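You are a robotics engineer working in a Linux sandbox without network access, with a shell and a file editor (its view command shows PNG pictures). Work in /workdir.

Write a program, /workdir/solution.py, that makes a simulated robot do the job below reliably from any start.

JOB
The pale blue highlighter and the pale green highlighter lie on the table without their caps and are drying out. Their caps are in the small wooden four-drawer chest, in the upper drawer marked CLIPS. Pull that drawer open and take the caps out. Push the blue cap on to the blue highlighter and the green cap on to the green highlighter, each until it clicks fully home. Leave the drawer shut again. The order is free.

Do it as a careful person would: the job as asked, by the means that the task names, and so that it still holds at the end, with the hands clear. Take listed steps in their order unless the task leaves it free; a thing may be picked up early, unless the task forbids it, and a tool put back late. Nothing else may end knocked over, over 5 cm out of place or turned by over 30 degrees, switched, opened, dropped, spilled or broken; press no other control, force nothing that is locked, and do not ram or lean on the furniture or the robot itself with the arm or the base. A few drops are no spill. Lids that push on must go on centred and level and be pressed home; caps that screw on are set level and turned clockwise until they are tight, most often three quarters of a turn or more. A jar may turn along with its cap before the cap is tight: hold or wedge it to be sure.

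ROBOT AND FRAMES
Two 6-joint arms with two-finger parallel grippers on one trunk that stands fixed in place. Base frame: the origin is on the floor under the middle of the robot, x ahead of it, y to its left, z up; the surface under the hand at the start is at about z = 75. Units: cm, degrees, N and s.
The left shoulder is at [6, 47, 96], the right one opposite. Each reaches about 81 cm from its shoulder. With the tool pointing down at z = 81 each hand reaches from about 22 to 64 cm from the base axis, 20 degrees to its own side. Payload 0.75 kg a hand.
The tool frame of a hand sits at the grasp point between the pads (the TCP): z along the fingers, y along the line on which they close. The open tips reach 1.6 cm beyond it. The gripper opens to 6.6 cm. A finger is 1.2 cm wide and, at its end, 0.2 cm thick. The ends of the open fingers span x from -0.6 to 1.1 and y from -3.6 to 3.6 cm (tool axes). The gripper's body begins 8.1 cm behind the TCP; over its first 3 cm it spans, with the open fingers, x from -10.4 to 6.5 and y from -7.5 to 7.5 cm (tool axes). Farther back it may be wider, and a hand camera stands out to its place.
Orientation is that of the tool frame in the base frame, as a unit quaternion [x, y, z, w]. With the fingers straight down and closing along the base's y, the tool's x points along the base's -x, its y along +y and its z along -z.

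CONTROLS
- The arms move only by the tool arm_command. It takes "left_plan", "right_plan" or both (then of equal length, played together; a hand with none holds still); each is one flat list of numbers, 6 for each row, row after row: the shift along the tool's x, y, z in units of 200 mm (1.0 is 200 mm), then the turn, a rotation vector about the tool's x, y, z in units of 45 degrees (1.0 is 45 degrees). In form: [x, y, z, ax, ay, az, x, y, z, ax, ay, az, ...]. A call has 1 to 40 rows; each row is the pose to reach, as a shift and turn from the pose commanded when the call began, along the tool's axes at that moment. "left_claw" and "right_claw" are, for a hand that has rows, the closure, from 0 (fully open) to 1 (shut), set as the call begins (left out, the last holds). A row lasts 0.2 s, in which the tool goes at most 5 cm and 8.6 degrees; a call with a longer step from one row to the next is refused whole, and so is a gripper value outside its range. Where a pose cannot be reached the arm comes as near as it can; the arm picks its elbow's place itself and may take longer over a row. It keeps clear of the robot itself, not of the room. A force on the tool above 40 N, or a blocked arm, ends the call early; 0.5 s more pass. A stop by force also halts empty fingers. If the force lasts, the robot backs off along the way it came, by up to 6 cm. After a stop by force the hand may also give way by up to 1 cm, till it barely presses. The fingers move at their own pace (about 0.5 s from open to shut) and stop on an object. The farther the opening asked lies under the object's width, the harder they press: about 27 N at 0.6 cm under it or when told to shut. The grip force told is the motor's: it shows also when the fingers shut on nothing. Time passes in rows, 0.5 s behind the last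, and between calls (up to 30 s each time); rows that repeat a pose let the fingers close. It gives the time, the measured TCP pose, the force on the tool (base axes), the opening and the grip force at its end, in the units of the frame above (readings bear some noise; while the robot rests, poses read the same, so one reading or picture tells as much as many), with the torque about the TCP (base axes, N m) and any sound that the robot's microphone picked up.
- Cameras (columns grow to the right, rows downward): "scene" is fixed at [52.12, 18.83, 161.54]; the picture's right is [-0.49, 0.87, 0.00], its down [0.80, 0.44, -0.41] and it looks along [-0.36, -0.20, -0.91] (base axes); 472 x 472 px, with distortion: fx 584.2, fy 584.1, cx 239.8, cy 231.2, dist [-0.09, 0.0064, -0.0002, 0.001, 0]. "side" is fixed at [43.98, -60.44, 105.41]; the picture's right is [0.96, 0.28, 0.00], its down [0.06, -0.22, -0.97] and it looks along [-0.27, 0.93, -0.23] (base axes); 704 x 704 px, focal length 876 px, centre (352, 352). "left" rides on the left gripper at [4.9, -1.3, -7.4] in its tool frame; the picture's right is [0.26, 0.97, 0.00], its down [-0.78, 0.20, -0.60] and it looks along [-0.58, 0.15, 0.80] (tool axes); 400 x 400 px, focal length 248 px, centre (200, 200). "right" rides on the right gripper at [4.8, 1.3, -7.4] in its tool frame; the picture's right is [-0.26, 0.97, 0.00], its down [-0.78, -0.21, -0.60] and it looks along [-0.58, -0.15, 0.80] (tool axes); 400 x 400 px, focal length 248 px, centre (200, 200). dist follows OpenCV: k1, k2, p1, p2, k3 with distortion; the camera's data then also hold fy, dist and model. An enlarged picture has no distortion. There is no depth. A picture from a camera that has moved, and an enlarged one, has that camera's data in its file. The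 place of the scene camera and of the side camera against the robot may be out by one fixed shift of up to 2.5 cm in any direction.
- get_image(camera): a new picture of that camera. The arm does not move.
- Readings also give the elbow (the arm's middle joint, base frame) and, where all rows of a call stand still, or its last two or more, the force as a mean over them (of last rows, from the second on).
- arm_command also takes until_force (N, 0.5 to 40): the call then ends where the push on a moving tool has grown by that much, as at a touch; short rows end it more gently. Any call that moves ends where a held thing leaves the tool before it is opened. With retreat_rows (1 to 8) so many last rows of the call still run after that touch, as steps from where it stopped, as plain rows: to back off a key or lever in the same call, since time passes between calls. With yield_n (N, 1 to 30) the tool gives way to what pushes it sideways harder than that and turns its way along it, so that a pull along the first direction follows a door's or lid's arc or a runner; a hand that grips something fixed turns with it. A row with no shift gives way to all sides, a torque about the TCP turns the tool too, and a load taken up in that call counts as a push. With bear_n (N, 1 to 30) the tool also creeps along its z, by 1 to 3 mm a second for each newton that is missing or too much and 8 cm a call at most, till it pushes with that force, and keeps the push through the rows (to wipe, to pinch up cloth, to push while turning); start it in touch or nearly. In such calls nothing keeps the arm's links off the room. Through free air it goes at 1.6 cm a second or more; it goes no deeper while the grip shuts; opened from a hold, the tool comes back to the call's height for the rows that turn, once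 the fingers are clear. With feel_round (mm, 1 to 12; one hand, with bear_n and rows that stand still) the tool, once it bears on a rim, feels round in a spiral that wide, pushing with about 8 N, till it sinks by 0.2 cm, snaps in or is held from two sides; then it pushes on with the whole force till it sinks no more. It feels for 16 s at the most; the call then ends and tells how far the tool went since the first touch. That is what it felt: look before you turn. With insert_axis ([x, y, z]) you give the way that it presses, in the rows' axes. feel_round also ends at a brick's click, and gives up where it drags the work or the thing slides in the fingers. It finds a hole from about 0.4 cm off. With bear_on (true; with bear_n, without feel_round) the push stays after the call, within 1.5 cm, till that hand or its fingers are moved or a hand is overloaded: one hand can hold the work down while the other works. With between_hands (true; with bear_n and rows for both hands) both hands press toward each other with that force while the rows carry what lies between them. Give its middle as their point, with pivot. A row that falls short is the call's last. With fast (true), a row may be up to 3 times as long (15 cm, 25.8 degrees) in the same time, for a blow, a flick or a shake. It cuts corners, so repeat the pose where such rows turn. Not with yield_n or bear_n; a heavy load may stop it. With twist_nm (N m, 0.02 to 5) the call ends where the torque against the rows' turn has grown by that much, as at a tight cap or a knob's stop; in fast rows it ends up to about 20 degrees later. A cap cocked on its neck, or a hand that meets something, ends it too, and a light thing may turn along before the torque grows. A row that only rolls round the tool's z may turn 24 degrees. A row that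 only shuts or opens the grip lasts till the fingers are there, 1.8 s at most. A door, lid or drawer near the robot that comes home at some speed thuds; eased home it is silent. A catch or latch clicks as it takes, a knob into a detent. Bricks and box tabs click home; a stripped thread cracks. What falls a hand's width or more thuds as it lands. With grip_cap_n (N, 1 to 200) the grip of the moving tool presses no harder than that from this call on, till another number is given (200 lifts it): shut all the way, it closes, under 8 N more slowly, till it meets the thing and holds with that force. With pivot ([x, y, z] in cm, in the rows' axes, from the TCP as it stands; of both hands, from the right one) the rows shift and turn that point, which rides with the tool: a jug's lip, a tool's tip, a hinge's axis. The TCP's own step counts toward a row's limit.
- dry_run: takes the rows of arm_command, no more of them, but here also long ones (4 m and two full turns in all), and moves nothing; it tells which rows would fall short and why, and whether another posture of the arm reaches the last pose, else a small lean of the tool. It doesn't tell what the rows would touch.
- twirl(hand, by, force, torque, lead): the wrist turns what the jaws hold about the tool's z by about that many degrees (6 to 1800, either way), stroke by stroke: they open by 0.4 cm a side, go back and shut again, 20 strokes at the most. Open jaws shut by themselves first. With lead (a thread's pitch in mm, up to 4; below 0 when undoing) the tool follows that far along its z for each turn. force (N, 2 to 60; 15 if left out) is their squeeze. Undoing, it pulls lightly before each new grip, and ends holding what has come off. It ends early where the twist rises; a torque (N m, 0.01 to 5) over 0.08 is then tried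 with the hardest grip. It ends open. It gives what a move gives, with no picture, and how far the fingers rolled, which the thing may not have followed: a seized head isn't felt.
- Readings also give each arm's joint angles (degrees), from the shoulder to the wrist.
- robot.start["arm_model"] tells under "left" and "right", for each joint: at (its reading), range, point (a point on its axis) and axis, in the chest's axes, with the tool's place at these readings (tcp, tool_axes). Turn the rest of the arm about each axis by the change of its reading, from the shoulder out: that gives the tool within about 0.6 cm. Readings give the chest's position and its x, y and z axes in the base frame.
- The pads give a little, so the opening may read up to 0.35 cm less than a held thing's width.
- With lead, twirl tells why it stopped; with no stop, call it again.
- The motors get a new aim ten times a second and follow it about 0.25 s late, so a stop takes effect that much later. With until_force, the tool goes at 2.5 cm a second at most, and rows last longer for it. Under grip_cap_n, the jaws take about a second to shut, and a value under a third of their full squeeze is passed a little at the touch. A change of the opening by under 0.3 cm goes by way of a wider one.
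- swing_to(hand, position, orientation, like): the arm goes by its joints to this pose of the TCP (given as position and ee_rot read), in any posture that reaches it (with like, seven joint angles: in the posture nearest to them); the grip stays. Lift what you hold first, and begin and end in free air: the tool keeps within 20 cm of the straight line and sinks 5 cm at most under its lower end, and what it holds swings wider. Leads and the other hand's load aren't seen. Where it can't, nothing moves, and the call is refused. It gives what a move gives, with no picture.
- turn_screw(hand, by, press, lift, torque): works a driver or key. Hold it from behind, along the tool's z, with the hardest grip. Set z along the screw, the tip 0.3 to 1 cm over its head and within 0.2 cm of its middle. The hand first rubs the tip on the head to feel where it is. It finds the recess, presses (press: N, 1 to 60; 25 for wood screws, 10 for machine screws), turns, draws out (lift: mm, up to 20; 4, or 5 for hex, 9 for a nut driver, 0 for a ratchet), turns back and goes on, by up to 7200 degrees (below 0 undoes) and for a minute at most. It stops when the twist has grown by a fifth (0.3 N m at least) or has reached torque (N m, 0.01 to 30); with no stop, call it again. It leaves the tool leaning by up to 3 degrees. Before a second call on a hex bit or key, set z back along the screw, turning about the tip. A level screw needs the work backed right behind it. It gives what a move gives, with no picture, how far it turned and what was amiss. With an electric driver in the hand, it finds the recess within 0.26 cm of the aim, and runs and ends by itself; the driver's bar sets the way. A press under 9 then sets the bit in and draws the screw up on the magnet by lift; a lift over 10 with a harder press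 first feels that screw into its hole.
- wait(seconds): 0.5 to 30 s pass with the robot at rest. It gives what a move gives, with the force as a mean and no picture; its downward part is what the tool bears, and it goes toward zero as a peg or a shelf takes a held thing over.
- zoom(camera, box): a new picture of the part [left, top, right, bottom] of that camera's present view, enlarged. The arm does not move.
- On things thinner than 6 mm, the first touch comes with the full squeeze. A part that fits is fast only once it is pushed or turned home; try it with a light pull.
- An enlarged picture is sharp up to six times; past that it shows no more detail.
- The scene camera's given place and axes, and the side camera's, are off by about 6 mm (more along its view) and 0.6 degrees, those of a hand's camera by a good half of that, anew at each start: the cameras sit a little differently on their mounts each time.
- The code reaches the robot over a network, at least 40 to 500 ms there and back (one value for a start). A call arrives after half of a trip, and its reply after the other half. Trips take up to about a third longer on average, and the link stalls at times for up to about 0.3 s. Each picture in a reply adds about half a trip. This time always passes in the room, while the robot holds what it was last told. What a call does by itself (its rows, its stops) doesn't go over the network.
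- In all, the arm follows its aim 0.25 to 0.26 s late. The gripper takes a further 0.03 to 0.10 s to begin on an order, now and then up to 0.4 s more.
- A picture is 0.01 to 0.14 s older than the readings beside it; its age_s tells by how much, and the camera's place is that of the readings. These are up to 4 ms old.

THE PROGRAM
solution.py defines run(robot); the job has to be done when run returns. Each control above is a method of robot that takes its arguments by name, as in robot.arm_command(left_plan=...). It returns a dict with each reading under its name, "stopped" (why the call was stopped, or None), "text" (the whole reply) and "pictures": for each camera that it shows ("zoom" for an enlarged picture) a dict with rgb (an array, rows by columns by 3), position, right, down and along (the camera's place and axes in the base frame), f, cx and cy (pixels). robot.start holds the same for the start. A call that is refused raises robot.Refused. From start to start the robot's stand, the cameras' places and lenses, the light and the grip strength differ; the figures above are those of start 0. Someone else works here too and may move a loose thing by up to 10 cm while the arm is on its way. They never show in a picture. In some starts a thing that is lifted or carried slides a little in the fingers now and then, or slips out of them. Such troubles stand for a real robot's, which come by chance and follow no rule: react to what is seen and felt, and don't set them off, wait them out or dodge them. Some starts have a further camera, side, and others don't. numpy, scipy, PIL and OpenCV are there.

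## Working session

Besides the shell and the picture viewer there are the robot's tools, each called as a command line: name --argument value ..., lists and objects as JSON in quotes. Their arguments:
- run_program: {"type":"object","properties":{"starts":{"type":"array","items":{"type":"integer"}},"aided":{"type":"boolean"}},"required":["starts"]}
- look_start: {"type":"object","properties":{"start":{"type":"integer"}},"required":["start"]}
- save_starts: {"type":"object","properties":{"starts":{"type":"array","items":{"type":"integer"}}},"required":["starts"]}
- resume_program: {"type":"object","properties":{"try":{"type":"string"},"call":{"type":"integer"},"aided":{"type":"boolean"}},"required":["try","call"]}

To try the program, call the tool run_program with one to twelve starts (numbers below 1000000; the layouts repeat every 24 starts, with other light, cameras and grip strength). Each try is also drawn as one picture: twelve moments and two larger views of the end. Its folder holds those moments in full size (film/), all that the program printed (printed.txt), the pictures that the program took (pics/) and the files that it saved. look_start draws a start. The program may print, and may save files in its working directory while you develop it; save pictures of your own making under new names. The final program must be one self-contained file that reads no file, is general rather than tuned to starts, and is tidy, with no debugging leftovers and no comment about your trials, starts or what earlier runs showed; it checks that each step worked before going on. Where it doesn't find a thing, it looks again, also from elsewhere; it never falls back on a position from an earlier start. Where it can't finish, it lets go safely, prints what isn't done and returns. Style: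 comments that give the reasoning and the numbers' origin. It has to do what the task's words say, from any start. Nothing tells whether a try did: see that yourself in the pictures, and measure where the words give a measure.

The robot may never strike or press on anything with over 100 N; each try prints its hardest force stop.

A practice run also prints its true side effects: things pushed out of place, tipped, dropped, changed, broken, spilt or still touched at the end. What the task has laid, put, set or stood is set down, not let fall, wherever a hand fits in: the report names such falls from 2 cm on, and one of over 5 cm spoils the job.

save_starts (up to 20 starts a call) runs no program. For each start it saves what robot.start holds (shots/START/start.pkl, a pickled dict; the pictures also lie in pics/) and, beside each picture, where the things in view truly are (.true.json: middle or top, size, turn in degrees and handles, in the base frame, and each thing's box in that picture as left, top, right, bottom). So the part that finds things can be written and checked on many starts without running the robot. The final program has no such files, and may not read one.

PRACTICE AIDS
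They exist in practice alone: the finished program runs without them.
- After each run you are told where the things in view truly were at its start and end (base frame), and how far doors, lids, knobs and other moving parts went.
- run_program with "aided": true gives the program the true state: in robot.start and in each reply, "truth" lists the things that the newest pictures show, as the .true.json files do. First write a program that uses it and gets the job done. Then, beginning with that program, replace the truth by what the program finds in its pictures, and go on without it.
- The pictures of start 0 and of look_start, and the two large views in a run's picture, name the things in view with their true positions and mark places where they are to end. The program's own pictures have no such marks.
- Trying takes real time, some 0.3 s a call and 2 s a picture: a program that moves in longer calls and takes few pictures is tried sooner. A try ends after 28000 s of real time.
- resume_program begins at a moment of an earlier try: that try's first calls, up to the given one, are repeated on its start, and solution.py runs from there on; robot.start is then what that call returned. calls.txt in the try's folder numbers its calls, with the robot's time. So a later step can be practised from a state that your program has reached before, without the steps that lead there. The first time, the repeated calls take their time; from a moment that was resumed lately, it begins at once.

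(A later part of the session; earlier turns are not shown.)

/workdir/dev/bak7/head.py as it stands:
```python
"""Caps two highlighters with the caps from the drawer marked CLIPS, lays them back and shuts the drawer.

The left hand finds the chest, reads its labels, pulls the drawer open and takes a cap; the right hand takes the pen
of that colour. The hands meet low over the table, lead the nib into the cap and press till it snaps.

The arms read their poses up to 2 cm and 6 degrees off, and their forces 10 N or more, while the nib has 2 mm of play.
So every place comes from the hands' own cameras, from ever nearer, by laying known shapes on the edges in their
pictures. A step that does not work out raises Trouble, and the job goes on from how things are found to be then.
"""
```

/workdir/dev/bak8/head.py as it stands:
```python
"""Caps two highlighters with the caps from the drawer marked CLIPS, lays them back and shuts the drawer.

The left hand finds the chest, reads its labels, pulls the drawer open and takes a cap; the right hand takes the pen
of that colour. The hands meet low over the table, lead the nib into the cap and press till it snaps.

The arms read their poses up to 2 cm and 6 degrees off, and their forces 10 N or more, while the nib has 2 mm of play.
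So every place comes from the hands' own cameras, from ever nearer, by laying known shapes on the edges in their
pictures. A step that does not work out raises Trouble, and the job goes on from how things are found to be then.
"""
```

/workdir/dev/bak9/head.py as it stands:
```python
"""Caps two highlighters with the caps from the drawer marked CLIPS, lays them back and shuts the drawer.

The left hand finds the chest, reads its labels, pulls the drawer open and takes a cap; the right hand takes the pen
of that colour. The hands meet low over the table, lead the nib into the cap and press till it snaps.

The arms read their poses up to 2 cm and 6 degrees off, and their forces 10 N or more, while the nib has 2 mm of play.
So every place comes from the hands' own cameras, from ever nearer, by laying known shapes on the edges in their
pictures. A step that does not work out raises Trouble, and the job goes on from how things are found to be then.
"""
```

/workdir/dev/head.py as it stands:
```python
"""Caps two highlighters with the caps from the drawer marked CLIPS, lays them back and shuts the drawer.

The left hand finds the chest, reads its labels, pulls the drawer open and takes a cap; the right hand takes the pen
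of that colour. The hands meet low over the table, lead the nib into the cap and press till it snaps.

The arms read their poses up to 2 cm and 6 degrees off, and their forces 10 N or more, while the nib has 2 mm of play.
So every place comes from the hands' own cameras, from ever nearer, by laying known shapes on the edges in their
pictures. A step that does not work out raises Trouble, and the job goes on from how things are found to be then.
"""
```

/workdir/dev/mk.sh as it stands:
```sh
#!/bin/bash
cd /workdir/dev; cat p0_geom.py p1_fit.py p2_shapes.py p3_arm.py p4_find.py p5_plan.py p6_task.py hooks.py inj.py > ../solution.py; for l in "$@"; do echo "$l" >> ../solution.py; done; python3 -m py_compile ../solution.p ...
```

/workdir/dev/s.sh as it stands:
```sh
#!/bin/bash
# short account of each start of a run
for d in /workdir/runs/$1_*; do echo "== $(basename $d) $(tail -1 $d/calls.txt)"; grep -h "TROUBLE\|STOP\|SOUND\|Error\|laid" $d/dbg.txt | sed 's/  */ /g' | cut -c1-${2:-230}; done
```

run_program --starts '[221,222,225,226,227,228,229,230,231,232,233,234]' --aided true

```text
start 221: the program ran to its end; ended at 936 s after 588 calls; force stops 0; side effects: none; picture: runs/042_start221/film.png
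truly, at the start (base frame, cm): clips drawer middle [44.8, 15.6, 85.0], slid to 0.03 (shut 0.0, open 11.0); highlighter middle [33.0, -4.4, 75.6], turned -90.0 degrees; highlighter middle [43.0, -4.4, 75.6], turned -90.0 degrees; dial middle [46.0, 27.2, 94.8], turned to 0.0 degrees (shut 0.0, open 355.0); trinket dish middle [46.0, 16.7, 91.2], turned -90.0 degrees; timer middle [46.0, 27.2, 91.7], turned -90.0 degrees; tapes drawer middle [44.8, 27.8, 85.0], slid to 0.04 (shut 0.0, open 11.0); desk chest middle [46.0, 21.7, 82.5], turned -90.0 degrees; badges drawer middle [44.8, 15.6, 77.8], slid to 0.0 (shut 0.0, open 11.0); erasers drawer middle [44.8, 27.8, 77.8], slid to 0.0 (shut 0.0, open 11.0); zebra bookmark middle [58.3, -7.2, 76.5], turned -90.0 degrees; bird bookmark middle [60.2, -1.6, 76.5], turned -90.0 degrees; wrapped craft mat middle [58.1, -18.9, 75.1], turned -91.0 degrees; wrapped notebook middle [62.4, -5.1, 75.8], turned -90.0 degrees; glitter pen middle [61.8, -14.2, 75.6], turned 180.0 degrees; pencil middle [64.2, -13.2, 75.4], turned -180.0 degrees
truly, at the end (base frame, cm): clips drawer middle [44.6, 15.5, 85.0], slid to 0.0 (shut 0.0, open 11.0); highlighter middle [33.0, -6.0, 75.6], turned -8.0 degrees; highlighter middle [42.6, -5.6, 75.6], turned -2.0 degrees; trinket dish middle [45.8, 16.7, 91.2], turned -90.0 degrees; timer middle [45.9, 27.1, 91.7], turned -91.0 degrees; dial middle [45.9, 27.1, 94.8], turned to 0.0 degrees (shut 0.0, open 355.0); desk chest middle [45.8, 21.6, 82.5], turned -90.0 degrees; badges drawer middle [44.6, 15.5, 77.8], slid to 0.04 (shut 0.0, open 11.0); tapes drawer middle [44.7, 27.7, 85.0], slid to 0.0 (shut 0.0, open 11.0); erasers drawer middle [44.7, 27.7, 77.8], slid to 0.0 (shut 0.0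, open 11.0); highlighter cap middle [33.3, -0.6, 75.6], turned -174.0 degrees; highlighter cap middle [42.7, -0.2, 75.6], turned -1.0 degrees; zebra bookmark middle [58.3, -7.2, 76.5], turned -90.0 degrees; bird bookmark middle [60.2, -1.6, 76.5], turned -90.0 degrees; wrapped notebook middle [62.4, -5.1, 75.8], turned -90.0 degrees; glitter pen middle [61.8, -14.2, 75.6], turned 180.0 degrees
truly, parts that move: clips drawer slides from 0 (shut) to 110 (open) mm: 0.3 at the start, -0 to 110 on the way, 0 at the end; dial turns from 0 (shut) to 355 (open) degrees: 0 at the start, 0 to 0 on the way, 0 at the end; tapes drawer slides from 0 (shut) to 110 (open) mm: 0.4 at the start, -0 to 0.4 on the way, 0 at the end; badges drawer slides from 0 (shut) to 110 (open) mm: 0 at the start, 0 to 0.4 on the way, 0.4 at the end; erasers drawer slides from 0 (shut) to 110 (open) mm: 0 at the start, 0 to 0.1 on the way, 0 at the end
Setback: it slipped out of the left hand.
Setback: the blue cap was not found.
Both caps are on and the drawer is shut.

start 222: the program ran to its end; ended at 592 s after 309 calls; force stops 0; side effects: none; picture: runs/042_start222/film.png
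truly, at the start (base frame, cm): clips drawer middle [39.7, 10.7, 85.0], slid to 0.03 (shut 0.0, open 11.0); highlighter middle [28.0, -9.3, 75.6], turned -90.0 degrees; highlighter middle [38.0, -9.3, 75.6], turned -90.0 degrees; dial middle [41.0, 22.2, 94.8], turned to 0.0 degrees (shut 0.0, open 355.0); timer middle [41.0, 22.2, 91.7], turned -90.0 degrees; trinket dish middle [41.0, 11.8, 91.2], turned -90.0 degrees; tapes drawer middle [39.7, 22.9, 85.0], slid to 0.04 (shut 0.0, open 11.0); desk chest middle [41.0, 16.7, 82.5], turned -90.0 degrees; erasers drawer middle [39.8, 22.8, 77.8], slid to 0.0 (shut 0.0, open 11.0); badges drawer middle [39.8, 10.6, 77.8], slid to 0.0 (shut 0.0, open 11.0); tape dispenser middle [61.0, 16.5, 78.6], turned -4.0 degrees; rubber stamp middle [50.0, 49.0, 78.9], turned -90.0 degrees; zebra bookmark middle [53.3, -12.1, 76.5], turned -90.0 degrees; bird bookmark middle [55.2, -6.5, 76.5], turned -90.0 degrees; ink pad middle [70.0, 26.6, 75.8], turned -90.0 degrees; wrapped craft mat middle [53.1, -23.9, 75.1], turned -91.0 degrees
truly, at the end (base frame, cm): clips drawer middle [39.9, 10.7, 85.0], slid to 0.0 (shut 0.0, open 11.0); highlighter middle [28.3, -10.5, 75.6], turned -1.0 degrees; highlighter middle [37.9, -10.2, 75.6], turned -2.0 degrees; trinket dish middle [41.0, 11.8, 91.2], turned -90.0 degrees; timer middle [41.0, 22.3, 91.7], turned -90.0 degrees; dial middle [41.0, 22.3, 94.8], turned to 0.0 degrees (shut 0.0, open 355.0); desk chest middle [41.0, 16.8, 82.5], turned -90.0 degrees; tapes drawer middle [39.8, 22.9, 85.0], slid to 0.05 (shut 0.0, open 11.0); badges drawer middle [39.9, 10.7, 77.8], slid to 0.01 (shut 0.0, open 11.0); erasers drawer middle [39.8, 22.9, 77.8], slid to 0.0 (shut 0.0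, open 11.0); highlighter cap middle [28.4, -5.1, 75.6], turned 0.0 degrees; highlighter cap middle [38.1, -4.8, 75.6], turned -1.0 degrees; zebra bookmark middle [53.3, -12.1, 76.5], turned -90.0 degrees; bird bookmark middle [55.2, -6.5, 76.5], turned -90.0 degrees; wrapped notebook middle [57.4, -10.1, 75.8], turned -90.0 degrees; glitter pen middle [56.8, -19.2, 75.6], turned 180.0 degrees
truly, parts that move: clips drawer slides from 0 (shut) to 110 (open) mm: 0.3 at the start, -0 to 110 on the way, 0 at the end; dial turns from 0 (shut) to 355 (open) degrees: 0 at the start, 0 to 0 on the way, 0 at the end; tapes drawer slides from 0 (shut) to 110 (open) mm: 0.4 at the start, 0.4 to 0.5 on the way, 0.5 at the end; erasers drawer slides from 0 (shut) to 110 (open) mm: 0 at the start, 0 to 0 on the way, 0 at the end; badges drawer slides from 0 (shut) to 110 (open) mm: 0 at the start, 0 to 0.1 on the way, 0.1 at the end
Both caps are on and the drawer is shut.

start 225: the program ran to its end; ended at 477 s after 295 calls; force stops 0; side effects: none; picture: runs/042_start225/film.png
truly, at the start (base frame, cm): clips drawer middle [44.8, 10.6, 85.0], slid to 0.03 (shut 0.0, open 11.0); highlighter middle [33.0, -9.4, 75.6], turned -90.0 degrees; highlighter middle [43.0, -9.4, 75.6], turned -90.0 degrees; dial middle [46.0, 22.2, 94.8], turned to 0.0 degrees (shut 0.0, open 355.0); timer middle [46.0, 22.2, 91.7], turned -90.0 degrees; trinket dish middle [46.0, 11.7, 91.2], turned -90.0 degrees; tapes drawer middle [44.8, 22.8, 85.0], slid to 0.04 (shut 0.0, open 11.0); desk chest middle [46.0, 16.7, 82.5], turned -90.0 degrees; badges drawer middle [44.8, 10.6, 77.8], slid to 0.0 (shut 0.0, open 11.0); erasers drawer middle [44.8, 22.8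, 77.8], slid to 0.0 (shut 0.0, open 11.0); zebra bookmark middle [58.3, -12.2, 76.5], turned -90.0 degrees; bird bookmark middle [60.2, -6.6, 76.5], turned -90.0 degrees; wrapped craft mat middle [58.1, -23.9, 75.1], turned -91.0 degrees; wrapped notebook middle [62.4, -10.1, 75.8], turned -90.0 degrees; glitter pen middle [61.8, -19.2, 75.6], turned 180.0 degrees; pencil middle [64.2, -18.2, 75.4], turned -180.0 degrees
truly, at the end (base frame, cm): clips drawer middle [44.6, 10.6, 85.0], slid to 0.0 (shut 0.0, open 11.0); highlighter middle [33.1, -10.2, 75.6], turned -1.0 degrees; highlighter middle [43.1, -10.2, 75.6], turned 0.0 degrees; trinket dish middle [45.8, 11.7, 91.2], turned -90.0 degrees; timer middle [45.8, 22.2, 91.7], turned -90.0 degrees; dial middle [45.8, 22.2, 94.8], turned to 0.0 degrees (shut 0.0, open 355.0); desk chest middle [45.8, 16.7, 82.5], turned -90.0 degrees; tapes drawer middle [44.6, 22.8, 85.0], slid to 0.04 (shut 0.0, open 11.0); badges drawer middle [44.6, 10.6, 77.8], slid to 0.0 (shut 0.0, open 11.0); erasers drawer middle [44.6, 22.8, 77.8], slid to 0.01 (shut 0.0, open 11.0); highlighter cap middle [33.2, -4.9, 75.6], turned -1.0 degrees; highlighter cap middle [43.1, -4.9, 75.6], turned 0.0 degrees; zebra bookmark middle [58.3, -12.2, 76.5], turned -90.0 degrees; bird bookmark middle [60.2, -6.6, 76.5], turned -90.0 degrees; wrapped notebook middle [62.4, -10.1, 75.8], turned -90.0 degrees; glitter pen middle [61.8, -19.2, 75.6], turned 180.0 degrees
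truly, parts that move: clips drawer slides from 0 (shut) to 110 (open) mm: 0.3 at the start, -0 to 110 on the way, 0 at the end; dial turns from 0 (shut) to 355 (open) degrees: 0 at the start, 0 to 0 on the way, 0 at the end; tapes drawer slides from 0 (shut) to 110 (open) mm: 0.4 at the start, 0.4 to 0.4 on the way, 0.4 at the end; badges drawer slides from 0 (shut) to 110 (open) mm: 0 at the start, 0 to 0 on the way, 0 at the end; erasers drawer slides from 0 (shut) to 110 (open) mm: 0 at the start, 0 to 0.1 on the way, 0.1 at the end
Both caps are on and the drawer is shut.

start 226: the program ran to its end; ended at 450 s after 290 calls; force stops 0; side effects: none; picture: runs/042_start226/film.png
truly, at the start (base frame, cm): clips drawer middle [44.8, 15.6, 85.0], slid to 0.03 (shut 0.0, open 11.0); highlighter middle [33.0, -4.4, 75.6], turned -90.0 degrees; highlighter middle [43.0, -4.4, 75.6], turned -90.0 degrees; dial middle [46.0, 27.2, 94.8], turned to 0.0 degrees (shut 0.0, open 355.0); timer middle [46.0, 27.2, 91.7], turned -90.0 degrees; tapes drawer middle [44.8, 27.8, 85.0], slid to 0.04 (shut 0.0, open 11.0); trinket dish middle [46.0, 16.7, 91.2], turned -90.0 degrees; desk chest middle [46.0, 21.7, 82.5], turned -90.0 degrees; erasers drawer middle [44.8, 27.8, 77.8], slid to 0.0 (shut 0.0, open 11.0); badges drawer middle [44.8, 15.6, 77.8], slid to 0.0 (shut 0.0, open 11.0); zebra bookmark middle [58.3, -7.2, 76.5], turned -90.0 degrees; bird bookmark middle [60.2, -1.6, 76.5], turned -90.0 degrees; wrapped craft mat middle [58.1, -18.9, 75.1], turned -91.0 degrees; wrapped notebook middle [62.4, -5.1, 75.8], turned -90.0 degrees; glitter pen middle [61.8, -14.2, 75.6], turned 180.0 degrees; tape dispenser middle [66.0, 21.5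, 78.6], turned -4.0 degrees
truly, at the end (base frame, cm): clips drawer middle [44.8, 15.6, 85.0], slid to 0.0 (shut 0.0, open 11.0); highlighter middle [33.0, -5.8, 75.6], turned -179.0 degrees; highlighter middle [43.4, -5.3, 75.6], turned -180.0 degrees; trinket dish middle [46.0, 16.8, 91.2], turned -90.0 degrees; timer middle [46.0, 27.2, 91.7], turned -90.0 degrees; dial middle [46.0, 27.2, 94.8], turned to 0.0 degrees (shut 0.0, open 355.0); desk chest middle [46.0, 21.7, 82.5], turned -90.0 degrees; tapes drawer middle [44.8, 27.8, 85.0], slid to 0.03 (shut 0.0, open 11.0); badges drawer middle [44.8, 15.6, 77.8], slid to 0.01 (shut 0.0, open 11.0); erasers drawer middle [44.8, 27.8, 77.8], slid to 0.0 (shut 0.0, open 11.0); highlighter cap middle [33.0, -0.5, 75.6], turned 179.0 degrees; zebra bookmark middle [58.3, -7.2, 76.5], turned -90.0 degrees; highlighter cap middle [43.4, 0.1, 75.6], turned 179.0 degrees; bird bookmark middle [60.2, -1.6, 76.5], turned -90.0 degrees; wrapped notebook middle [62.4, -5.1, 75.8], turned -90.0 degrees; glitter pen middle [61.8, -14.2, 75.6], turned 180.0 degrees
truly, parts that move: clips drawer slides from 0 (shut) to 110 (open) mm: 0.3 at the start, -0 to 110 on the way, 0 at the end; dial turns from 0 (shut) to 355 (open) degrees: 0 at the start, 0 to 0 on the way, 0 at the end; tapes drawer slides from 0 (shut) to 110 (open) mm: 0.4 at the start, 0.3 to 0.4 on the way, 0.3 at the end; erasers drawer slides from 0 (shut) to 110 (open) mm: 0 at the start, 0 to 0 on the way, 0 at the end; badges drawer slides from 0 (shut) to 110 (open) mm: 0 at the start, 0 to 0.1 on the way, 0.1 at the end
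Both caps are on and the drawer is shut.

start 227: the program ran to its end; ended at 514 s after 292 calls; force stops 0; side effects: none; picture: runs/042_start227/film.png
truly, at the start (base frame, cm): clips drawer middle [39.8, 10.6, 85.0], slid to 0.03 (shut 0.0, open 11.0); highlighter middle [28.0, -9.4, 75.6], turned -90.0 degrees; highlighter middle [38.0, -9.4, 75.6], turned -90.0 degrees; dial middle [41.0, 22.2, 94.8], turned to 0.0 degrees (shut 0.0, open 355.0); timer middle [41.0, 22.2, 91.7], turned -90.0 degrees; tapes drawer middle [39.8, 22.8, 85.0], slid to 0.04 (shut 0.0, open 11.0); trinket dish middle [41.0, 11.7, 91.2], turned -90.0 degrees; desk chest middle [41.0, 16.7, 82.5], turned -90.0 degrees; erasers drawer middle [39.8, 22.8, 77.8], slid to 0.0 (shut 0.0, open 11.0); badges drawer middle [39.8, 10.6, 77.8], slid to 0.0 (shut 0.0, open 11.0); zebra bookmark middle [53.3, -12.2, 76.5], turned -90.0 degrees; tape dispenser middle [61.0, 16.5, 78.6], turned -4.0 degrees; bird bookmark middle [55.2, -6.6, 76.5], turned -90.0 degrees; wrapped craft mat middle [53.1, -23.9, 75.1], turned -91.0 degrees; glitter pen middle [56.8, -19.2, 75.6], turned 180.0 degrees; wrapped notebook middle [57.4, -10.1, 75.8], turned -90.0 degrees
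truly, at the end (base frame, cm): clips drawer middle [39.7, 10.7, 85.0], slid to 0.0 (shut 0.0, open 11.0); highlighter middle [27.9, -10.7, 75.6], turned 0.0 degrees; highlighter middle [37.8, -10.7, 75.6], turned 0.0 degrees; trinket dish middle [40.8, 11.8, 91.2], turned -91.0 degrees; timer middle [40.9, 22.3, 91.7], turned -91.0 degrees; dial middle [40.9, 22.3, 94.8], turned to 0.0 degrees (shut 0.0, open 355.0); desk chest middle [40.9, 16.8, 82.5], turned -90.0 degrees; tapes drawer middle [39.7, 22.9, 85.0], slid to 0.03 (shut 0.0, open 11.0); badges drawer middle [39.6, 10.7, 77.8], slid to 0.04 (shut 0.0, open 11.0); erasers drawer middle [39.8, 22.9, 77.8], slid to 0.0 (shut 0.0, open 11.0); highlighter cap middle [27.9, -5.4, 75.6], turned 1.0 degrees; highlighter cap middle [37.8, -5.4, 75.6], turned 1.0 degrees; zebra bookmark middle [53.3, -12.2, 76.5], turned -90.0 degrees; bird bookmark middle [55.2, -6.6, 76.5], turned -90.0 degrees; wrapped notebook middle [57.4, -10.1, 75.8], turned -90.0 degrees; glitter pen middle [56.8, -19.2, 75.6], turned 180.0 degrees
truly, parts that move: clips drawer slides from 0 (shut) to 110 (open) mm: 0.3 at the start, -0 to 109.8 on the way, 0 at the end; dial turns from 0 (shut) to 355 (open) degrees: 0 at the start, 0 to 0 on the way, 0 at the end; tapes drawer slides from 0 (shut) to 110 (open) mm: 0.4 at the start, 0.3 to 0.4 on the way, 0.3 at the end; erasers drawer slides from 0 (shut) to 110 (open) mm: 0 at the start, 0 to 0 on the way, 0 at the end; badges drawer slides from 0 (shut) to 110 (open) mm: 0 at the start, 0 to 0.4 on the way, 0.4 at the end
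Both caps are on and the drawer is shut.

start 228: the program ran to its end; ended at 539 s after 293 calls; force stops 0; side effects: none; picture: runs/042_start228/film.png
truly, at the start (base frame, cm): clips drawer middle [49.8, 10.6, 85.0], slid to 0.03 (shut 0.0, open 11.0); highlighter middle [38.0, -9.4, 75.6], turned -90.0 degrees; highlighter middle [48.0, -9.4, 75.6], turned -90.0 degrees; dial middle [51.0, 22.2, 94.8], turned to 0.0 degrees (shut 0.0, open 355.0); trinket dish middle [51.0, 11.7, 91.2], turned -90.0 degrees; timer middle [51.0, 22.2, 91.7], turned -90.0 degrees; tapes drawer middle [49.8, 22.8, 85.0], slid to 0.04 (shut 0.0, open 11.0); desk chest middle [51.0, 16.7, 82.5], turned -90.0 degrees; badges drawer middle [49.8, 10.6, 77.8], slid to 0.0 (shut 0.0, open 11.0); erasers drawer middle [49.8, 22.8, 77.8], slid to 0.0 (shut 0.0, open 11.0); zebra bookmark middle [63.3, -12.2, 76.5], turned -90.0 degrees; wrapped craft mat middle [63.1, -23.9, 75.1], turned -91.0 degrees; bird bookmark middle [65.2, -6.6, 76.5], turned -90.0 degrees; glitter pen middle [66.8, -19.2, 75.6], turned 180.0 degrees; bear sticky note pack middle [62.6, -33.0, 75.2], turned -90.0 degrees; wrapped notebook middle [67.4, -10.1, 75.8], turned -90.0 degrees
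truly, at the end (base frame, cm): clips drawer middle [49.9, 10.5, 85.0], slid to 0.0 (shut 0.0, open 11.0); highlighter middle [38.1, -10.3, 75.6], turned -1.0 degrees; highlighter middle [47.8, -10.4, 75.6], turned -1.0 degrees; trinket dish middle [51.1, 11.6, 91.2], turned -89.0 degrees; timer middle [50.9, 22.1, 91.7], turned -89.0 degrees; dial middle [50.9, 22.1, 94.8], turned to 0.0 degrees (shut 0.0, open 355.0); desk chest middle [51.0, 16.6, 82.5], turned -89.0 degrees; tapes drawer middle [49.7, 22.7, 85.0], slid to 0.04 (shut 0.0, open 11.0); badges drawer middle [50.0, 10.5, 77.8], slid to 0.0 (shut 0.0, open 11.0); erasers drawer middle [49.7, 22.7, 77.8], slid to 0.02 (shut 0.0, open 11.0); highlighter cap middle [38.2, -4.9, 75.6], turned 0.0 degrees; zebra bookmark middle [63.3, -12.2, 76.5], turned -90.0 degrees; highlighter cap middle [47.9, -5.1, 75.6], turned -1.0 degrees; bird bookmark middle [65.2, -6.6, 76.5], turned -90.0 degrees; wrapped notebook middle [67.4, -10.1, 75.8], turned -90.0 degrees; glitter pen middle [66.8, -19.2, 75.6], turned 180.0 degrees
truly, parts that move: clips drawer slides from 0 (shut) to 110 (open) mm: 0.3 at the start, -0 to 110 on the way, 0 at the end; dial turns from 0 (shut) to 355 (open) degrees: 0 at the start, 0 to 0 on the way, 0 at the end; tapes drawer slides from 0 (shut) to 110 (open) mm: 0.4 at the start, 0.4 to 0.4 on the way, 0.4 at the end; badges drawer slides from 0 (shut) to 110 (open) mm: 0 at the start, 0 to 0 on the way, 0 at the end; erasers drawer slides from 0 (shut) to 110 (open) mm: 0 at the start, 0 to 0.2 on the way, 0.2 at the end
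Both caps are on and the drawer is shut.

start 229: the program ran to its end; ended at 500 s after 288 calls; force stops 0; side effects: none; picture: runs/042_start229/film.png
truly, at the start (base frame, cm): clips drawer middle [44.8, 5.6, 85.0], slid to 0.03 (shut 0.0, open 11.0); highlighter middle [33.0, -14.4, 75.6], turned -90.0 degrees; highlighter middle [43.0, -14.4, 75.6], turned -90.0 degrees; dial middle [46.0, 17.2, 94.8], turned to 0.0 degrees (shut 0.0, open 355.0); trinket dish middle [46.0, 6.7, 91.2], turned -90.0 degrees; timer middle [46.0, 17.2, 91.7], turned -90.0 degrees; tapes drawer middle [44.7, 17.8, 85.0], slid to 0.04 (shut 0.0, open 11.0); desk chest middle [46.0, 11.7, 82.5], turned -90.0 degrees; badges drawer middle [44.8, 5.6, 77.8], slid to 0.0 (shut 0.0, open 11.0); erasers drawer middle [44.8, 17.8, 77.8], slid to 0.0 (shut 0.0, open 11.0); zebra bookmark middle [58.3, -17.2, 76.5], turned -90.0 degrees; bird bookmark middle [60.2, -11.6, 76.5], turned -90.0 degrees; wrapped craft mat middle [58.1, -28.9, 75.1], turned -91.0 degrees; wrapped notebook middle [62.4, -15.1, 75.8], turned -90.0 degrees; glitter pen middle [61.8, -24.2, 75.6], turned 180.0 degrees
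truly, at the end (base frame, cm): clips drawer middle [44.9, 5.5, 85.0], slid to 0.0 (shut 0.0, open 11.0); highlighter middle [33.2, -15.5, 75.6], turned 4.0 degrees; highlighter middle [43.1, -15.5, 75.6], turned 1.0 degrees; trinket dish middle [46.0, 6.7, 91.2], turned -90.0 degrees; timer middle [46.0, 17.2, 91.7], turned -90.0 degrees; dial middle [46.0, 17.2, 94.8], turned to 0.0 degrees (shut 0.0, open 355.0); desk chest middle [46.0, 11.7, 82.5], turned -90.0 degrees; tapes drawer middle [44.7, 17.7, 85.0], slid to 0.05 (shut 0.0, open 11.0); badges drawer middle [44.8, 5.5, 77.8], slid to 0.02 (shut 0.0, open 11.0); erasers drawer middle [44.8, 17.7, 77.8], slid to 0.0 (shut 0.0, open 11.0); highlighter cap middle [32.8, -10.2, 75.6], turned 7.0 degrees; highlighter cap middle [43.0, -10.1, 75.6], turned 2.0 degrees; zebra bookmark middle [58.3, -17.2, 76.5], turned -90.0 degrees; bird bookmark middle [60.2, -11.6, 76.5], turned -90.0 degrees; wrapped notebook middle [62.4, -15.1, 75.8], turned -90.0 degrees; wrapped craft mat middle [58.1, -28.9, 75.1], turned -91.0 degrees
truly, parts that move: clips drawer slides from 0 (shut) to 110 (open) mm: 0.3 at the start, -0 to 109.5 on the way, 0 at the end; dial turns from 0 (shut) to 355 (open) degrees: 0 at the start, 0 to 0 on the way, 0 at the end; tapes drawer slides from 0 (shut) to 110 (open) mm: 0.4 at the start, 0.4 to 0.6 on the way, 0.5 at the end; badges drawer slides from 0 (shut) to 110 (open) mm: 0 at the start, 0 to 0.3 on the way, 0.2 at the end; erasers drawer slides from 0 (shut) to 110 (open) mm: 0 at the start, 0 to 0.1 on the way, 0 at the end
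Both caps are on and the drawer is shut.

start 230: the program ran to its end; ended at 455 s after 300 calls; force stops 0; side effects: none; picture: runs/042_start230/film.png
truly, at the start (base frame, cm): clips drawer middle [44.8, 10.6, 85.0], slid to 0.03 (shut 0.0, open 11.0); highlighter middle [33.0, -9.4, 75.6], turned -90.0 degrees; highlighter middle [43.0, -9.4, 75.6], turned -90.0 degrees; dial middle [46.0, 22.2, 94.8], turned to 0.0 degrees (shut 0.0, open 355.0); timer middle [46.0, 22.2, 91.7], turned -90.0 degrees; trinket dish middle [46.0, 11.7, 91.2], turned -90.0 degrees; tapes drawer middle [44.8, 22.8, 85.0], slid to 0.04 (shut 0.0, open 11.0); desk chest middle [46.0, 16.7, 82.5], turned -90.0 degrees; erasers drawer middle [44.8, 22.8, 77.8], slid to 0.0 (shut 0.0, open 11.0); badges drawer middle [44.8, 10.6, 77.8], slid to 0.0 (shut 0.0, open 11.0); zebra bookmark middle [58.3, -12.2, 76.5], turned -90.0 degrees; bird bookmark middle [60.2, -6.6, 76.5], turned -90.0 degrees; wrapped craft mat middle [58.1, -23.9, 75.1], turned -91.0 degrees; tape dispenser middle [66.0, 16.5, 78.6], turned -4.0 degrees; wrapped notebook middle [62.4, -10.1, 75.8], turned -90.0 degrees; glitter pen middle [61.8, -19.2, 75.6], turned 180.0 degrees
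truly, at the end (base frame, cm): clips drawer middle [44.7, 10.6, 85.0], slid to 0.0 (shut 0.0, open 11.0); highlighter middle [33.5, -10.6, 75.6], turned 1.0 degrees; highlighter middle [42.9, -10.8, 75.6], turned 0.0 degrees; trinket dish middle [45.9, 11.7, 91.2], turned -90.0 degrees; timer middle [45.9, 22.2, 91.7], turned -90.0 degrees; dial middle [45.9, 22.2, 94.8], turned to 0.0 degrees (shut 0.0, open 355.0); desk chest middle [45.9, 16.7, 82.5], turned -90.0 degrees; tapes drawer middle [44.7, 22.8, 85.0], slid to 0.04 (shut 0.0, open 11.0); badges drawer middle [44.7, 10.6, 77.8], slid to 0.01 (shut 0.0, open 11.0); erasers drawer middle [44.7, 22.8, 77.8], slid to 0.0 (shut 0.0, open 11.0); highlighter cap middle [33.5, -5.3, 75.6], turned 1.0 degrees; highlighter cap middle [42.9, -5.5, 75.6], turned 0.0 degrees; zebra bookmark middle [58.3, -12.2, 76.5], turned -90.0 degrees; bird bookmark middle [60.2, -6.6, 76.5], turned -90.0 degrees; wrapped notebook middle [62.4, -10.1, 75.8], turned -90.0 degrees; glitter pen middle [61.8, -19.2, 75.6], turned 180.0 degrees
truly, parts that move: clips drawer slides from 0 (shut) to 110 (open) mm: 0.3 at the start, -0 to 108.9 on the way, 0 at the end; dial turns from 0 (shut) to 355 (open) degrees: 0 at the start, 0 to 0 on the way, 0 at the end; tapes drawer slides from 0 (shut) to 110 (open) mm: 0.4 at the start, 0.4 to 0.4 on the way, 0.4 at the end; erasers drawer slides from 0 (shut) to 110 (open) mm: 0 at the start, 0 to 0 on the way, 0 at the end; badges drawer slides from 0 (shut) to 110 (open) mm: 0 at the start, 0 to 0.1 on the way, 0.1 at the end
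Both caps are on and the drawer is shut.

start 231: the program ran to its end; ended at 669 s after 298 calls; force stops 0; side effects: none; picture: runs/042_start231/film.png
truly, at the start (base frame, cm): clips drawer middle [44.8, 15.6, 85.0], slid to 0.03 (shut 0.0, open 11.0); highlighter middle [33.0, -4.4, 75.6], turned -90.0 degrees; highlighter middle [43.0, -4.4, 75.6], turned -90.0 degrees; dial middle [46.0, 27.2, 94.8], turned to 0.0 degrees (shut 0.0, open 355.0); timer middle [46.0, 27.2, 91.7], turned -90.0 degrees; trinket dish middle [46.0, 16.7, 91.2], turned -90.0 degrees; tapes drawer middle [44.8, 27.8, 85.0], slid to 0.04 (shut 0.0, open 11.0); desk chest middle [46.0, 21.7, 82.5], turned -90.0 degrees; erasers drawer middle [44.8, 27.8, 77.8], slid to 0.0 (shut 0.0, open 11.0); badges drawer middle [44.8, 15.6, 77.8], slid to 0.0 (shut 0.0, open 11.0); zebra bookmark middle [58.3, -7.2, 76.5], turned -90.0 degrees; bird bookmark middle [60.2, -1.6, 76.5], turned -90.0 degrees; tape dispenser middle [66.0, 21.5, 78.6], turned -4.0 degrees; wrapped craft mat middle [58.1, -18.9, 75.1], turned -91.0 degrees; glitter pen middle [61.8, -14.2, 75.6], turned 180.0 degrees; wrapped notebook middle [62.4, -5.1, 75.8], turned -90.0 degrees
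truly, at the end (base frame, cm): clips drawer middle [44.7, 15.7, 85.0], slid to 0.0 (shut 0.0, open 11.0); highlighter middle [33.0, -6.1, 75.6], turned -3.0 degrees; highlighter middle [43.2, -5.6, 75.6], turned -2.0 degrees; trinket dish middle [45.9, 16.8, 91.2], turned -90.0 degrees; timer middle [45.9, 27.3, 91.7], turned -90.0 degrees; dial middle [45.9, 27.3, 94.8], turned to 0.0 degrees (shut 0.0, open 355.0); desk chest middle [45.9, 21.8, 82.5], turned -90.0 degrees; tapes drawer middle [44.8, 27.9, 85.0], slid to 0.04 (shut 0.0, open 11.0); badges drawer middle [44.7, 15.7, 77.8], slid to 0.01 (shut 0.0, open 11.0); erasers drawer middle [44.8, 27.9, 77.8], slid to 0.0 (shut 0.0, open 11.0); highlighter cap middle [33.3, -0.7, 75.6], turned -3.0 degrees; zebra bookmark middle [58.3, -7.2, 76.5], turned -90.0 degrees; highlighter cap middle [43.4, -0.2, 75.6], turned -1.0 degrees; bird bookmark middle [60.2, -1.6, 76.5], turned -90.0 degrees; wrapped notebook middle [62.4, -5.1, 75.8], turned -90.0 degrees; glitter pen middle [61.8, -14.2, 75.6], turned 180.0 degrees
truly, parts that move: clips drawer slides from 0 (shut) to 110 (open) mm: 0.3 at the start, -0 to 110 on the way, 0 at the end; dial turns from 0 (shut) to 355 (open) degrees: 0 at the start, 0 to 0 on the way, 0 at the end; tapes drawer slides from 0 (shut) to 110 (open) mm: 0.4 at the start, 0.3 to 0.4 on the way, 0.4 at the end; erasers drawer slides from 0 (shut) to 110 (open) mm: 0 at the start, 0 to 0 on the way, 0 at the end; badges drawer slides from 0 (shut) to 110 (open) mm: 0 at the start, 0 to 0.1 on the way, 0.1 at the end
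Setback: the cameras have lost sight of pen or cap.
Both caps are on and the drawer is shut.

start 232: the program ran to its end; ended at 482 s after 268 calls; force stops 0; side effects: none; picture: runs/042_start232/film.png
truly, at the start (base frame, cm): clips drawer middle [39.8, 10.6, 85.0], slid to 0.03 (shut 0.0, open 11.0); highlighter middle [28.0, -9.4, 75.6], turned -90.0 degrees; highlighter middle [38.0, -9.4, 75.6], turned -90.0 degrees; dial middle [41.0, 22.2, 94.8], turned to 0.0 degrees (shut 0.0, open 355.0); timer middle [41.0, 22.2, 91.7], turned -90.0 degrees; trinket dish middle [41.0, 11.7, 91.2], turned -90.0 degrees; tapes drawer middle [39.8, 22.8, 85.0], slid to 0.04 (shut 0.0, open 11.0); desk chest middle [41.0, 16.7, 82.5], turned -90.0 degrees; erasers drawer middle [39.8, 22.8, 77.8], slid to 0.0 (shut 0.0, open 11.0); badges drawer middle [39.8, 10.6, 77.8], slid to 0.0 (shut 0.0, open 11.0); tape dispenser middle [61.0, 16.5, 78.6], turned -4.0 degrees; rubber stamp middle [50.0, 49.0, 78.9], turned -90.0 degrees; letter scale tare button middle [57.9, 47.5, 76.9], slid to -0.0 (shut 0.0, open 0.2); zebra bookmark middle [53.3, -12.2, 76.5], turned -90.0 degrees; ink pad middle [70.0, 26.6, 75.8], turned -90.0 degrees; bird bookmark middle [55.2, -6.6, 76.5], turned -90.0 degrees
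truly, at the end (base frame, cm): clips drawer middle [39.7, 10.6, 85.0], slid to 0.0 (shut 0.0, open 11.0); highlighter middle [27.7, -10.7, 75.6], turned -2.0 degrees; highlighter middle [38.2, -10.8, 75.6], turned -2.0 degrees; trinket dish middle [40.8, 11.7, 91.2], turned -91.0 degrees; timer middle [40.9, 22.2, 91.7], turned -91.0 degrees; dial middle [40.9, 22.2, 94.8], turned to 0.0 degrees (shut 0.0, open 355.0); desk chest middle [40.9, 16.7, 82.5], turned -90.0 degrees; badges drawer middle [39.7, 10.6, 77.8], slid to 0.02 (shut 0.0, open 11.0); tapes drawer middle [39.7, 22.8, 85.0], slid to 0.03 (shut 0.0, open 11.0); highlighter cap middle [27.9, -5.3, 75.6], turned -2.0 degrees; erasers drawer middle [39.8, 22.8, 77.8], slid to 0.0 (shut 0.0, open 11.0); highlighter cap middle [38.4, -5.5, 75.6], turned -2.0 degrees; zebra bookmark middle [53.3, -12.2, 76.5], turned -90.0 degrees; bird bookmark middle [55.2, -6.6, 76.5], turned -90.0 degrees; wrapped notebook middle [57.4, -10.1, 75.8], turned -90.0 degrees; glitter pen middle [56.8, -19.2, 75.6], turned 180.0 degrees
truly, parts that move: clips drawer slides from 0 (shut) to 110 (open) mm: 0.3 at the start, -0 to 108.8 on the way, 0 at the end; dial turns from 0 (shut) to 355 (open) degrees: 0 at the start, 0 to 0 on the way, 0 at the end; tapes drawer slides from 0 (shut) to 110 (open) mm: 0.4 at the start, 0.3 to 0.4 on the way, 0.3 at the end; erasers drawer slides from 0 (shut) to 110 (open) mm: 0 at the start, 0 to 0 on the way, 0 at the end; badges drawer slides from 0 (shut) to 110 (open) mm: 0 at the start, 0 to 0.2 on the way, 0.2 at the end; letter scale tare button slides from 0 (shut) to 2 (open) mm: -0 at the start, -0 to -0 on the way, -0 at the end
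Both caps are on and the drawer is shut.

start 233: the program ran to its end; ended at 505 s after 299 calls; force stops 0; side effects: none; picture: runs/042_start233/film.png
truly, at the start (base frame, cm): clips drawer middle [49.8, 10.6, 85.0], slid to 0.03 (shut 0.0, open 11.0); highlighter middle [38.0, -9.4, 75.6], turned -90.0 degrees; highlighter middle [48.0, -9.4, 75.6], turned -90.0 degrees; dial middle [51.0, 22.2, 94.8], turned to 0.0 degrees (shut 0.0, open 355.0); timer middle [51.0, 22.2, 91.7], turned -90.0 degrees; tapes drawer middle [49.8, 22.8, 85.0], slid to 0.04 (shut 0.0, open 11.0); trinket dish middle [51.0, 11.7, 91.2], turned -90.0 degrees; desk chest middle [51.0, 16.7, 82.5], turned -90.0 degrees; erasers drawer middle [49.8, 22.8, 77.8], slid to 0.0 (shut 0.0, open 11.0); badges drawer middle [49.8, 10.6, 77.8], slid to 0.0 (shut 0.0, open 11.0); tape dispenser middle [71.0, 16.5, 78.6], turned -4.0 degrees; zebra bookmark middle [63.3, -12.2, 76.5], turned -90.0 degrees; ink pad middle [80.0, 26.6, 75.8], turned -90.0 degrees; wrapped craft mat middle [63.1, -23.9, 75.1], turned -91.0 degrees; bird bookmark middle [65.2, -6.6, 76.5], turned -90.0 degrees; ink pad middle [80.0, 38.2, 75.8], turned -90.0 degrees
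truly, at the end (base frame, cm): clips drawer middle [49.8, 10.6, 85.0], slid to 0.0 (shut 0.0, open 11.0); highlighter middle [38.1, -11.0, 75.6], turned -5.0 degrees; highlighter middle [47.5, -10.6, 75.6], turned 180.0 degrees; trinket dish middle [50.9, 11.7, 91.2], turned -90.0 degrees; timer middle [50.9, 22.2, 91.7], turned -90.0 degrees; dial middle [50.9, 22.2, 94.8], turned to 0.0 degrees (shut 0.0, open 355.0); desk chest middle [50.9, 16.7, 82.5], turned -90.0 degrees; tapes drawer middle [49.7, 22.8, 85.0], slid to 0.03 (shut 0.0, open 11.0); badges drawer middle [49.8, 10.6, 77.8], slid to 0.02 (shut 0.0, open 11.0); erasers drawer middle [49.7, 22.8, 77.8], slid to 0.0 (shut 0.0, open 11.0); highlighter cap middle [38.5, -5.6, 75.6], turned -4.0 degrees; zebra bookmark middle [63.3, -12.2, 76.5], turned -90.0 degrees; bird bookmark middle [65.2, -6.6, 76.5], turned -90.0 degrees; highlighter cap middle [47.7, -5.3, 75.6], turned 176.0 degrees; wrapped notebook middle [67.4, -10.1, 75.8], turned -90.0 degrees; glitter pen middle [66.8, -19.2, 75.6], turned 180.0 degrees
truly, parts that move: clips drawer slides from 0 (shut) to 110 (open) mm: 0.3 at the start, -0 to 110 on the way, 0 at the end; dial turns from 0 (shut) to 355 (open) degrees: 0 at the start, 0 to 0 on the way, 0 at the end; tapes drawer slides from 0 (shut) to 110 (open) mm: 0.4 at the start, 0.3 to 0.4 on the way, 0.3 at the end; erasers drawer slides from 0 (shut) to 110 (open) mm: 0 at the start, 0 to 0 on the way, 0 at the end; badges drawer slides from 0 (shut) to 110 (open) mm: 0 at the start, 0 to 0.2 on the way, 0.2 at the end
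Both caps are on and the drawer is shut.

start 234: the program ran to its end; ended at 506 s after 273 calls; force stops 2, the hardest at 40 N; side effects: none; picture: runs/042_start234/film.png
truly, at the start (base frame, cm): clips drawer middle [44.8, 5.6, 85.0], slid to 0.03 (shut 0.0, open 11.0); highlighter middle [33.0, -14.4, 75.6], turned -90.0 degrees; highlighter middle [43.0, -14.4, 75.6], turned -90.0 degrees; dial middle [46.0, 17.2, 94.8], turned to 0.0 degrees (shut 0.0, open 355.0); timer middle [46.0, 17.2, 91.7], turned -90.0 degrees; trinket dish middle [46.0, 6.7, 91.2], turned -90.0 degrees; tapes drawer middle [44.7, 17.8, 85.0], slid to 0.04 (shut 0.0, open 11.0); desk chest middle [46.0, 11.7, 82.5], turned -90.0 degrees; erasers drawer middle [44.8, 17.8, 77.8], slid to 0.0 (shut 0.0, open 11.0); badges drawer middle [44.8, 5.6, 77.8], slid to 0.0 (shut 0.0, open 11.0); zebra bookmark middle [58.3, -17.2, 76.5], turned -90.0 degrees; tape dispenser middle [66.0, 11.5, 78.6], turned -4.0 degrees; bird bookmark middle [60.2, -11.6, 76.5], turned -90.0 degrees; wrapped craft mat middle [58.1, -28.9, 75.1], turned -91.0 degrees; wrapped notebook middle [62.4, -15.1, 75.8], turned -90.0 degrees; glitter pen middle [61.8, -24.2, 75.6], turned 180.0 degrees
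truly, at the end (base frame, cm): clips drawer middle [44.9, 5.5, 85.0], slid to 0.0 (shut 0.0, open 11.0); highlighter middle [33.4, -15.4, 75.6], turned -1.0 degrees; highlighter middle [42.9, -15.5, 75.6], turned 0.0 degrees; trinket dish middle [46.0, 6.6, 91.2], turned -89.0 degrees; timer middle [45.9, 17.1, 91.7], turned -89.0 degrees; dial middle [45.9, 17.1, 94.8], turned to 0.0 degrees (shut 0.0, open 355.0); desk chest middle [46.0, 11.6, 82.5], turned -89.0 degrees; badges drawer middle [44.9, 5.5, 77.8], slid to 0.01 (shut 0.0, open 11.0); tapes drawer middle [44.7, 17.7, 85.0], slid to 0.02 (shut 0.0, open 11.0); highlighter cap middle [33.4, -10.1, 75.6], turned 0.0 degrees; erasers drawer middle [44.8, 17.7, 77.8], slid to 0.0 (shut 0.0, open 11.0); highlighter cap middle [42.8, -10.2, 75.6], turned 2.0 degrees; zebra bookmark middle [58.3, -17.2, 76.5], turned -90.0 degrees; bird bookmark middle [60.2, -11.6, 76.5], turned -90.0 degrees; wrapped notebook middle [62.4, -15.1, 75.8], turned -90.0 degrees; glitter pen middle [61.8, -24.2, 75.6], turned 180.0 degrees
truly, parts that move: clips drawer slides from 0 (shut) to 110 (open) mm: 0.3 at the start, -0 to 110 on the way, 0 at the end; dial turns from 0 (shut) to 355 (open) degrees: 0 at the start, 0 to 0 on the way, 0 at the end; tapes drawer slides from 0 (shut) to 110 (open) mm: 0.4 at the start, 0.2 to 0.4 on the way, 0.2 at the end; erasers drawer slides from 0 (shut) to 110 (open) mm: 0 at the start, 0 to 0 on the way, 0 at the end; badges drawer slides from 0 (shut) to 110 (open) mm: 0 at the start, 0 to 0.1 on the way, 0.1 at the end
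Both caps are on and the drawer is shut.
```

```bash
cd /workdir; cp dev/final_036.py solution.py; dev/s.sh 042 110
```

```text
== 042_start221 588 936.1 s get_image
[90 t=126] TROUBLE (practice drop) greet
[91 t=132] SOUND heard thud
[93 t=136] TROUBLE it slipped out of the left hand [[30.4, -9.7, 86.3, -91.0, 53], [43.0, -4.4, 75.6, -90.0, 9
[171 t=276] TROUBLE the blue cap was not found [[33.0, -4.7, 75.6, -94.0, 90], [43.0, -4.4, 75.6, -90.0, 90], 
[387 t=635] SOUND heard snap
[412 t=678] laid [ 1.04 -1.96 0.12] 2.2545077378728386
[544 t=863] SOUND heard snap
[568 t=903] laid [ 0.7 -1.45 0.2 ] 2.839611377151024
== 042_start222 309 591.5 s get_image
[136 t=246] SOUND heard snap
[159 t=286] laid [ 1.16 -0.02 0.48] 1.0923735223774307
[264 t=505] SOUND heard snap
[289 t=552] laid [0.77 0.35 0.38] 1.9744781121323813
== 042_start225 295 476.4 s get_image
[123 t=184] SOUND heard snap
[147 t=225] laid [0.56 0.16 0.55] 1.7210465889965323
[249 t=394] SOUND heard snap
[274 t=437] laid [0.53 0.4 0.55] 0.946308754247146
== 042_start226 290 449.6 s get_image
[142 t=195] SOUND heard snap
[167 t=236] laid [-0.81 -0.31 0.49] 1.2652177359923495
[244 t=372] SOUND heard snap
[270 t=413] laid [-0.5 0.43 0.43] 0.28293994381200854
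== 042_start227 292 513.8 s get_image
[123 t=210] SOUND heard snap
[146 t=246] laid [-0.45 0.25 0.45] 1.0533176489034173
[248 t=430] SOUND heard snap
[272 t=472] laid [-0.4 0.34 0.27] 0.17572368888157386
== 042_start228 293 538.5 s get_image
[134 t=240] SOUND heard snap
[159 t=291] laid [1.59 0.89 0.49] 2.0558043223032265
[249 t=451] SOUND heard snap
[273 t=498] laid [1.25 1.19 0.42] 1.2104712046263482
== 042_start229 288 500.0 s get_image
[138 t=223] SOUND heard snap
[164 t=272] laid [-0.96 3.61 -0.05] 3.543109193358913
[244 t=420] SOUND heard snap
[268 t=457] laid [-1.39 2.96 -0.26] 4.996585324477008
== 042_start230 300 455.3 s get_image
[139 t=195] TROUBLE slid? [0.86 0.88 0.82 0.61]
[146 t=214] SOUND heard snap
[172 t=256] laid [0. 0.25 0.33] 1.170347456888054
[255 t=376] SOUND heard snap
[279 t=417] laid [-0.61 0.19 0.13] 0.19316337761158442
== 042_start231 298 668.5 s get_image
[94 t=207] TROUBLE lost [0.86 0.28 0.5 0.83]
[95 t=222] TROUBLE the cameras have lost sight of pen or cap [[31.2, -12.2, 86.7, -90.0, 53], [43.0, -4.4, 75.
[148 t=339] SOUND heard snap
[174 t=394] laid [ 1.33 -2.07 0.11] 2.0953760168039657
[251 t=568] SOUND heard snap
[277 t=622] laid [ 1.47 -1.6 0.22] 2.8261107635452865
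== 042_start232 268 481.6 s get_image
[121 t=212] SOUND heard snap
[145 t=256] laid [-0.4 -1.41 0.27] 2.193368758941422
[223 t=397] SOUND heard snap
[247 t=440] laid [-0.45 -1.16 0.42] 2.400469581105671
== 042_start233 299 505.1 s get_image
[130 t=216] SOUND heard snap
[157 t=264] laid [ 1.08 -1.95 0.11] 3.0255775532969147
[254 t=417] SOUND heard snap
[279 t=462] laid [ 0.48 -1.02 0.3 ] 3.921582285303433
== 042_start234 273 505.6 s get_image
[120 t=223] SOUND heard snap
[143 t=267] STOP stopped in row 1 (right hand): the force on the tool passed its limit at 40 N (the readings a
[148 t=275] laid [1.29 0.76 0.8 ] 2.1221953972500898
[228 t=423] SOUND heard snap
[248 t=455] STOP stopped in row 1 (right hand): the force on the tool passed its limit at 40 N (the readings a
[253 t=464] laid [1.21 0.52 0.5 ] 0.06618414399121031
```

```bash
cd /workdir; cmp solution.py dev/final_036.py && echo "solution = final_036"; mkdir -p dev/bak9; cp dev/head.py dev/p?_*.py dev/bak9/; sed -n 52,60p runs/039_start222/calls.txt; for r in 032 033 034 035 036 037 038 039 042; do n=$(ls -d runs/${r}_* 2>/dev/null | wc -l); m=$(grep -l "no longer" runs/${r}_*/printed.txt 2>/dev/null | wc -l); echo "$r: $m of $n"; done; cd dev; ./mk.sh "_resume('039_start222', 56, 'blue')"
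```

```text
solution = final_036
52 78.6 s wait
53 78.8 s zoom
54 81.2 s arm_command
55 82.2 s swing_to
56 83.2 s swing_to
57 85.3 s arm_command
58 86.6 s wait
59 86.9 s get_image
60 90.7 s arm_command
032: 5 of 12
033: 1 of 1
034: 0 of 1
035: 0 of 1
036: 5 of 12
037: 2 of 12
038: 5 of 10
039: 5 of 8
042: 0 of 12
2131 ../solution.py
```

resume_program --try "039_start222" --call 55 --aided true

```text
start 222: the program ran to its end; ended at 298 s after 114 calls; force stops 1, the hardest at 40 N; side effects: none; picture: runs/043_start222/film.png
truly, at the start (base frame, cm): clips drawer middle [39.7, 10.7, 85.0], slid to 0.03 (shut 0.0, open 11.0); highlighter middle [28.0, -9.3, 75.6], turned -90.0 degrees; highlighter middle [38.0, -9.3, 75.6], turned -90.0 degrees; dial middle [41.0, 22.2, 94.8], turned to 0.0 degrees (shut 0.0, open 355.0); timer middle [41.0, 22.2, 91.7], turned -90.0 degrees; trinket dish middle [41.0, 11.8, 91.2], turned -90.0 degrees; tapes drawer middle [39.7, 22.9, 85.0], slid to 0.04 (shut 0.0, open 11.0); desk chest middle [41.0, 16.7, 82.5], turned -90.0 degrees; erasers drawer middle [39.8, 22.8, 77.8], slid to 0.0 (shut 0.0, open 11.0); badges drawer middle [39.8, 10.6, 77.8], slid to 0.0 (shut 0.0, open 11.0); tape dispenser middle [61.0, 16.5, 78.6], turned -4.0 degrees; rubber stamp middle [50.0, 49.0, 78.9], turned -90.0 degrees; zebra bookmark middle [53.3, -12.1, 76.5], turned -90.0 degrees; bird bookmark middle [55.2, -6.5, 76.5], turned -90.0 degrees; ink pad middle [70.0, 26.6, 75.8], turned -90.0 degrees; wrapped craft mat middle [53.1, -23.9, 75.1], turned -91.0 degrees
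truly, at the end (base frame, cm): clips drawer middle [28.8, 10.7, 85.0], slid to 10.93 (shut 0.0, open 11.0); highlighter middle [25.4, -6.6, 75.7], turned 179.0 degrees; highlighter middle [38.0, -9.3, 75.6], turned -90.0 degrees; highlighter cap middle [30.1, 6.5, 85.0], turned -90.0 degrees; highlighter cap middle [30.1, 10.5, 85.0], turned -90.0 degrees; dial middle [40.9, 22.3, 94.8], turned to 0.0 degrees (shut 0.0, open 355.0); timer middle [40.9, 22.3, 91.7], turned -90.0 degrees; trinket dish middle [40.9, 11.8, 91.2], turned -90.0 degrees; tapes drawer middle [39.7, 22.9, 85.0], slid to 0.03 (shut 0.0, open 11.0); desk chest middle [40.9, 16.8, 82.5], turned -90.0 degrees; badges drawer middle [39.8, 10.7, 77.8], slid to 0.01 (shut 0.0, open 11.0); erasers drawer middle [39.8, 22.9, 77.8], slid to 0.0 (shut 0.0, open 11.0); zebra bookmark middle [53.3, -12.1, 76.5], turned -90.0 degrees; bird bookmark middle [55.2, -6.5, 76.5], turned -90.0 degrees; wrapped notebook middle [57.4, -10.1, 75.8], turned -90.0 degrees; wrapped craft mat middle [53.1, -23.9, 75.1], turned -91.0 degrees
truly, parts that move: clips drawer slides from 0 (shut) to 110 (open) mm: 0.3 at the start, -0 to 109.3 on the way, 109.3 at the end; dial turns from 0 (shut) to 355 (open) degrees: 0 at the start, 0 to 0 on the way, 0 at the end; tapes drawer slides from 0 (shut) to 110 (open) mm: 0.4 at the start, 0.3 to 0.4 on the way, 0.3 at the end; erasers drawer slides from 0 (shut) to 110 (open) mm: 0 at the start, 0 to 0 on the way, 0 at the end; badges drawer slides from 0 (shut) to 110 (open) mm: 0 at the start, 0 to 0.1 on the way, 0.1 at the end
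Setback: it is no longer where it was seen.
Setback: it is no longer where it was seen.
Setback: something is in the fingers' way.
Setback: something is in the fingers' way.
Not done: failed.
```

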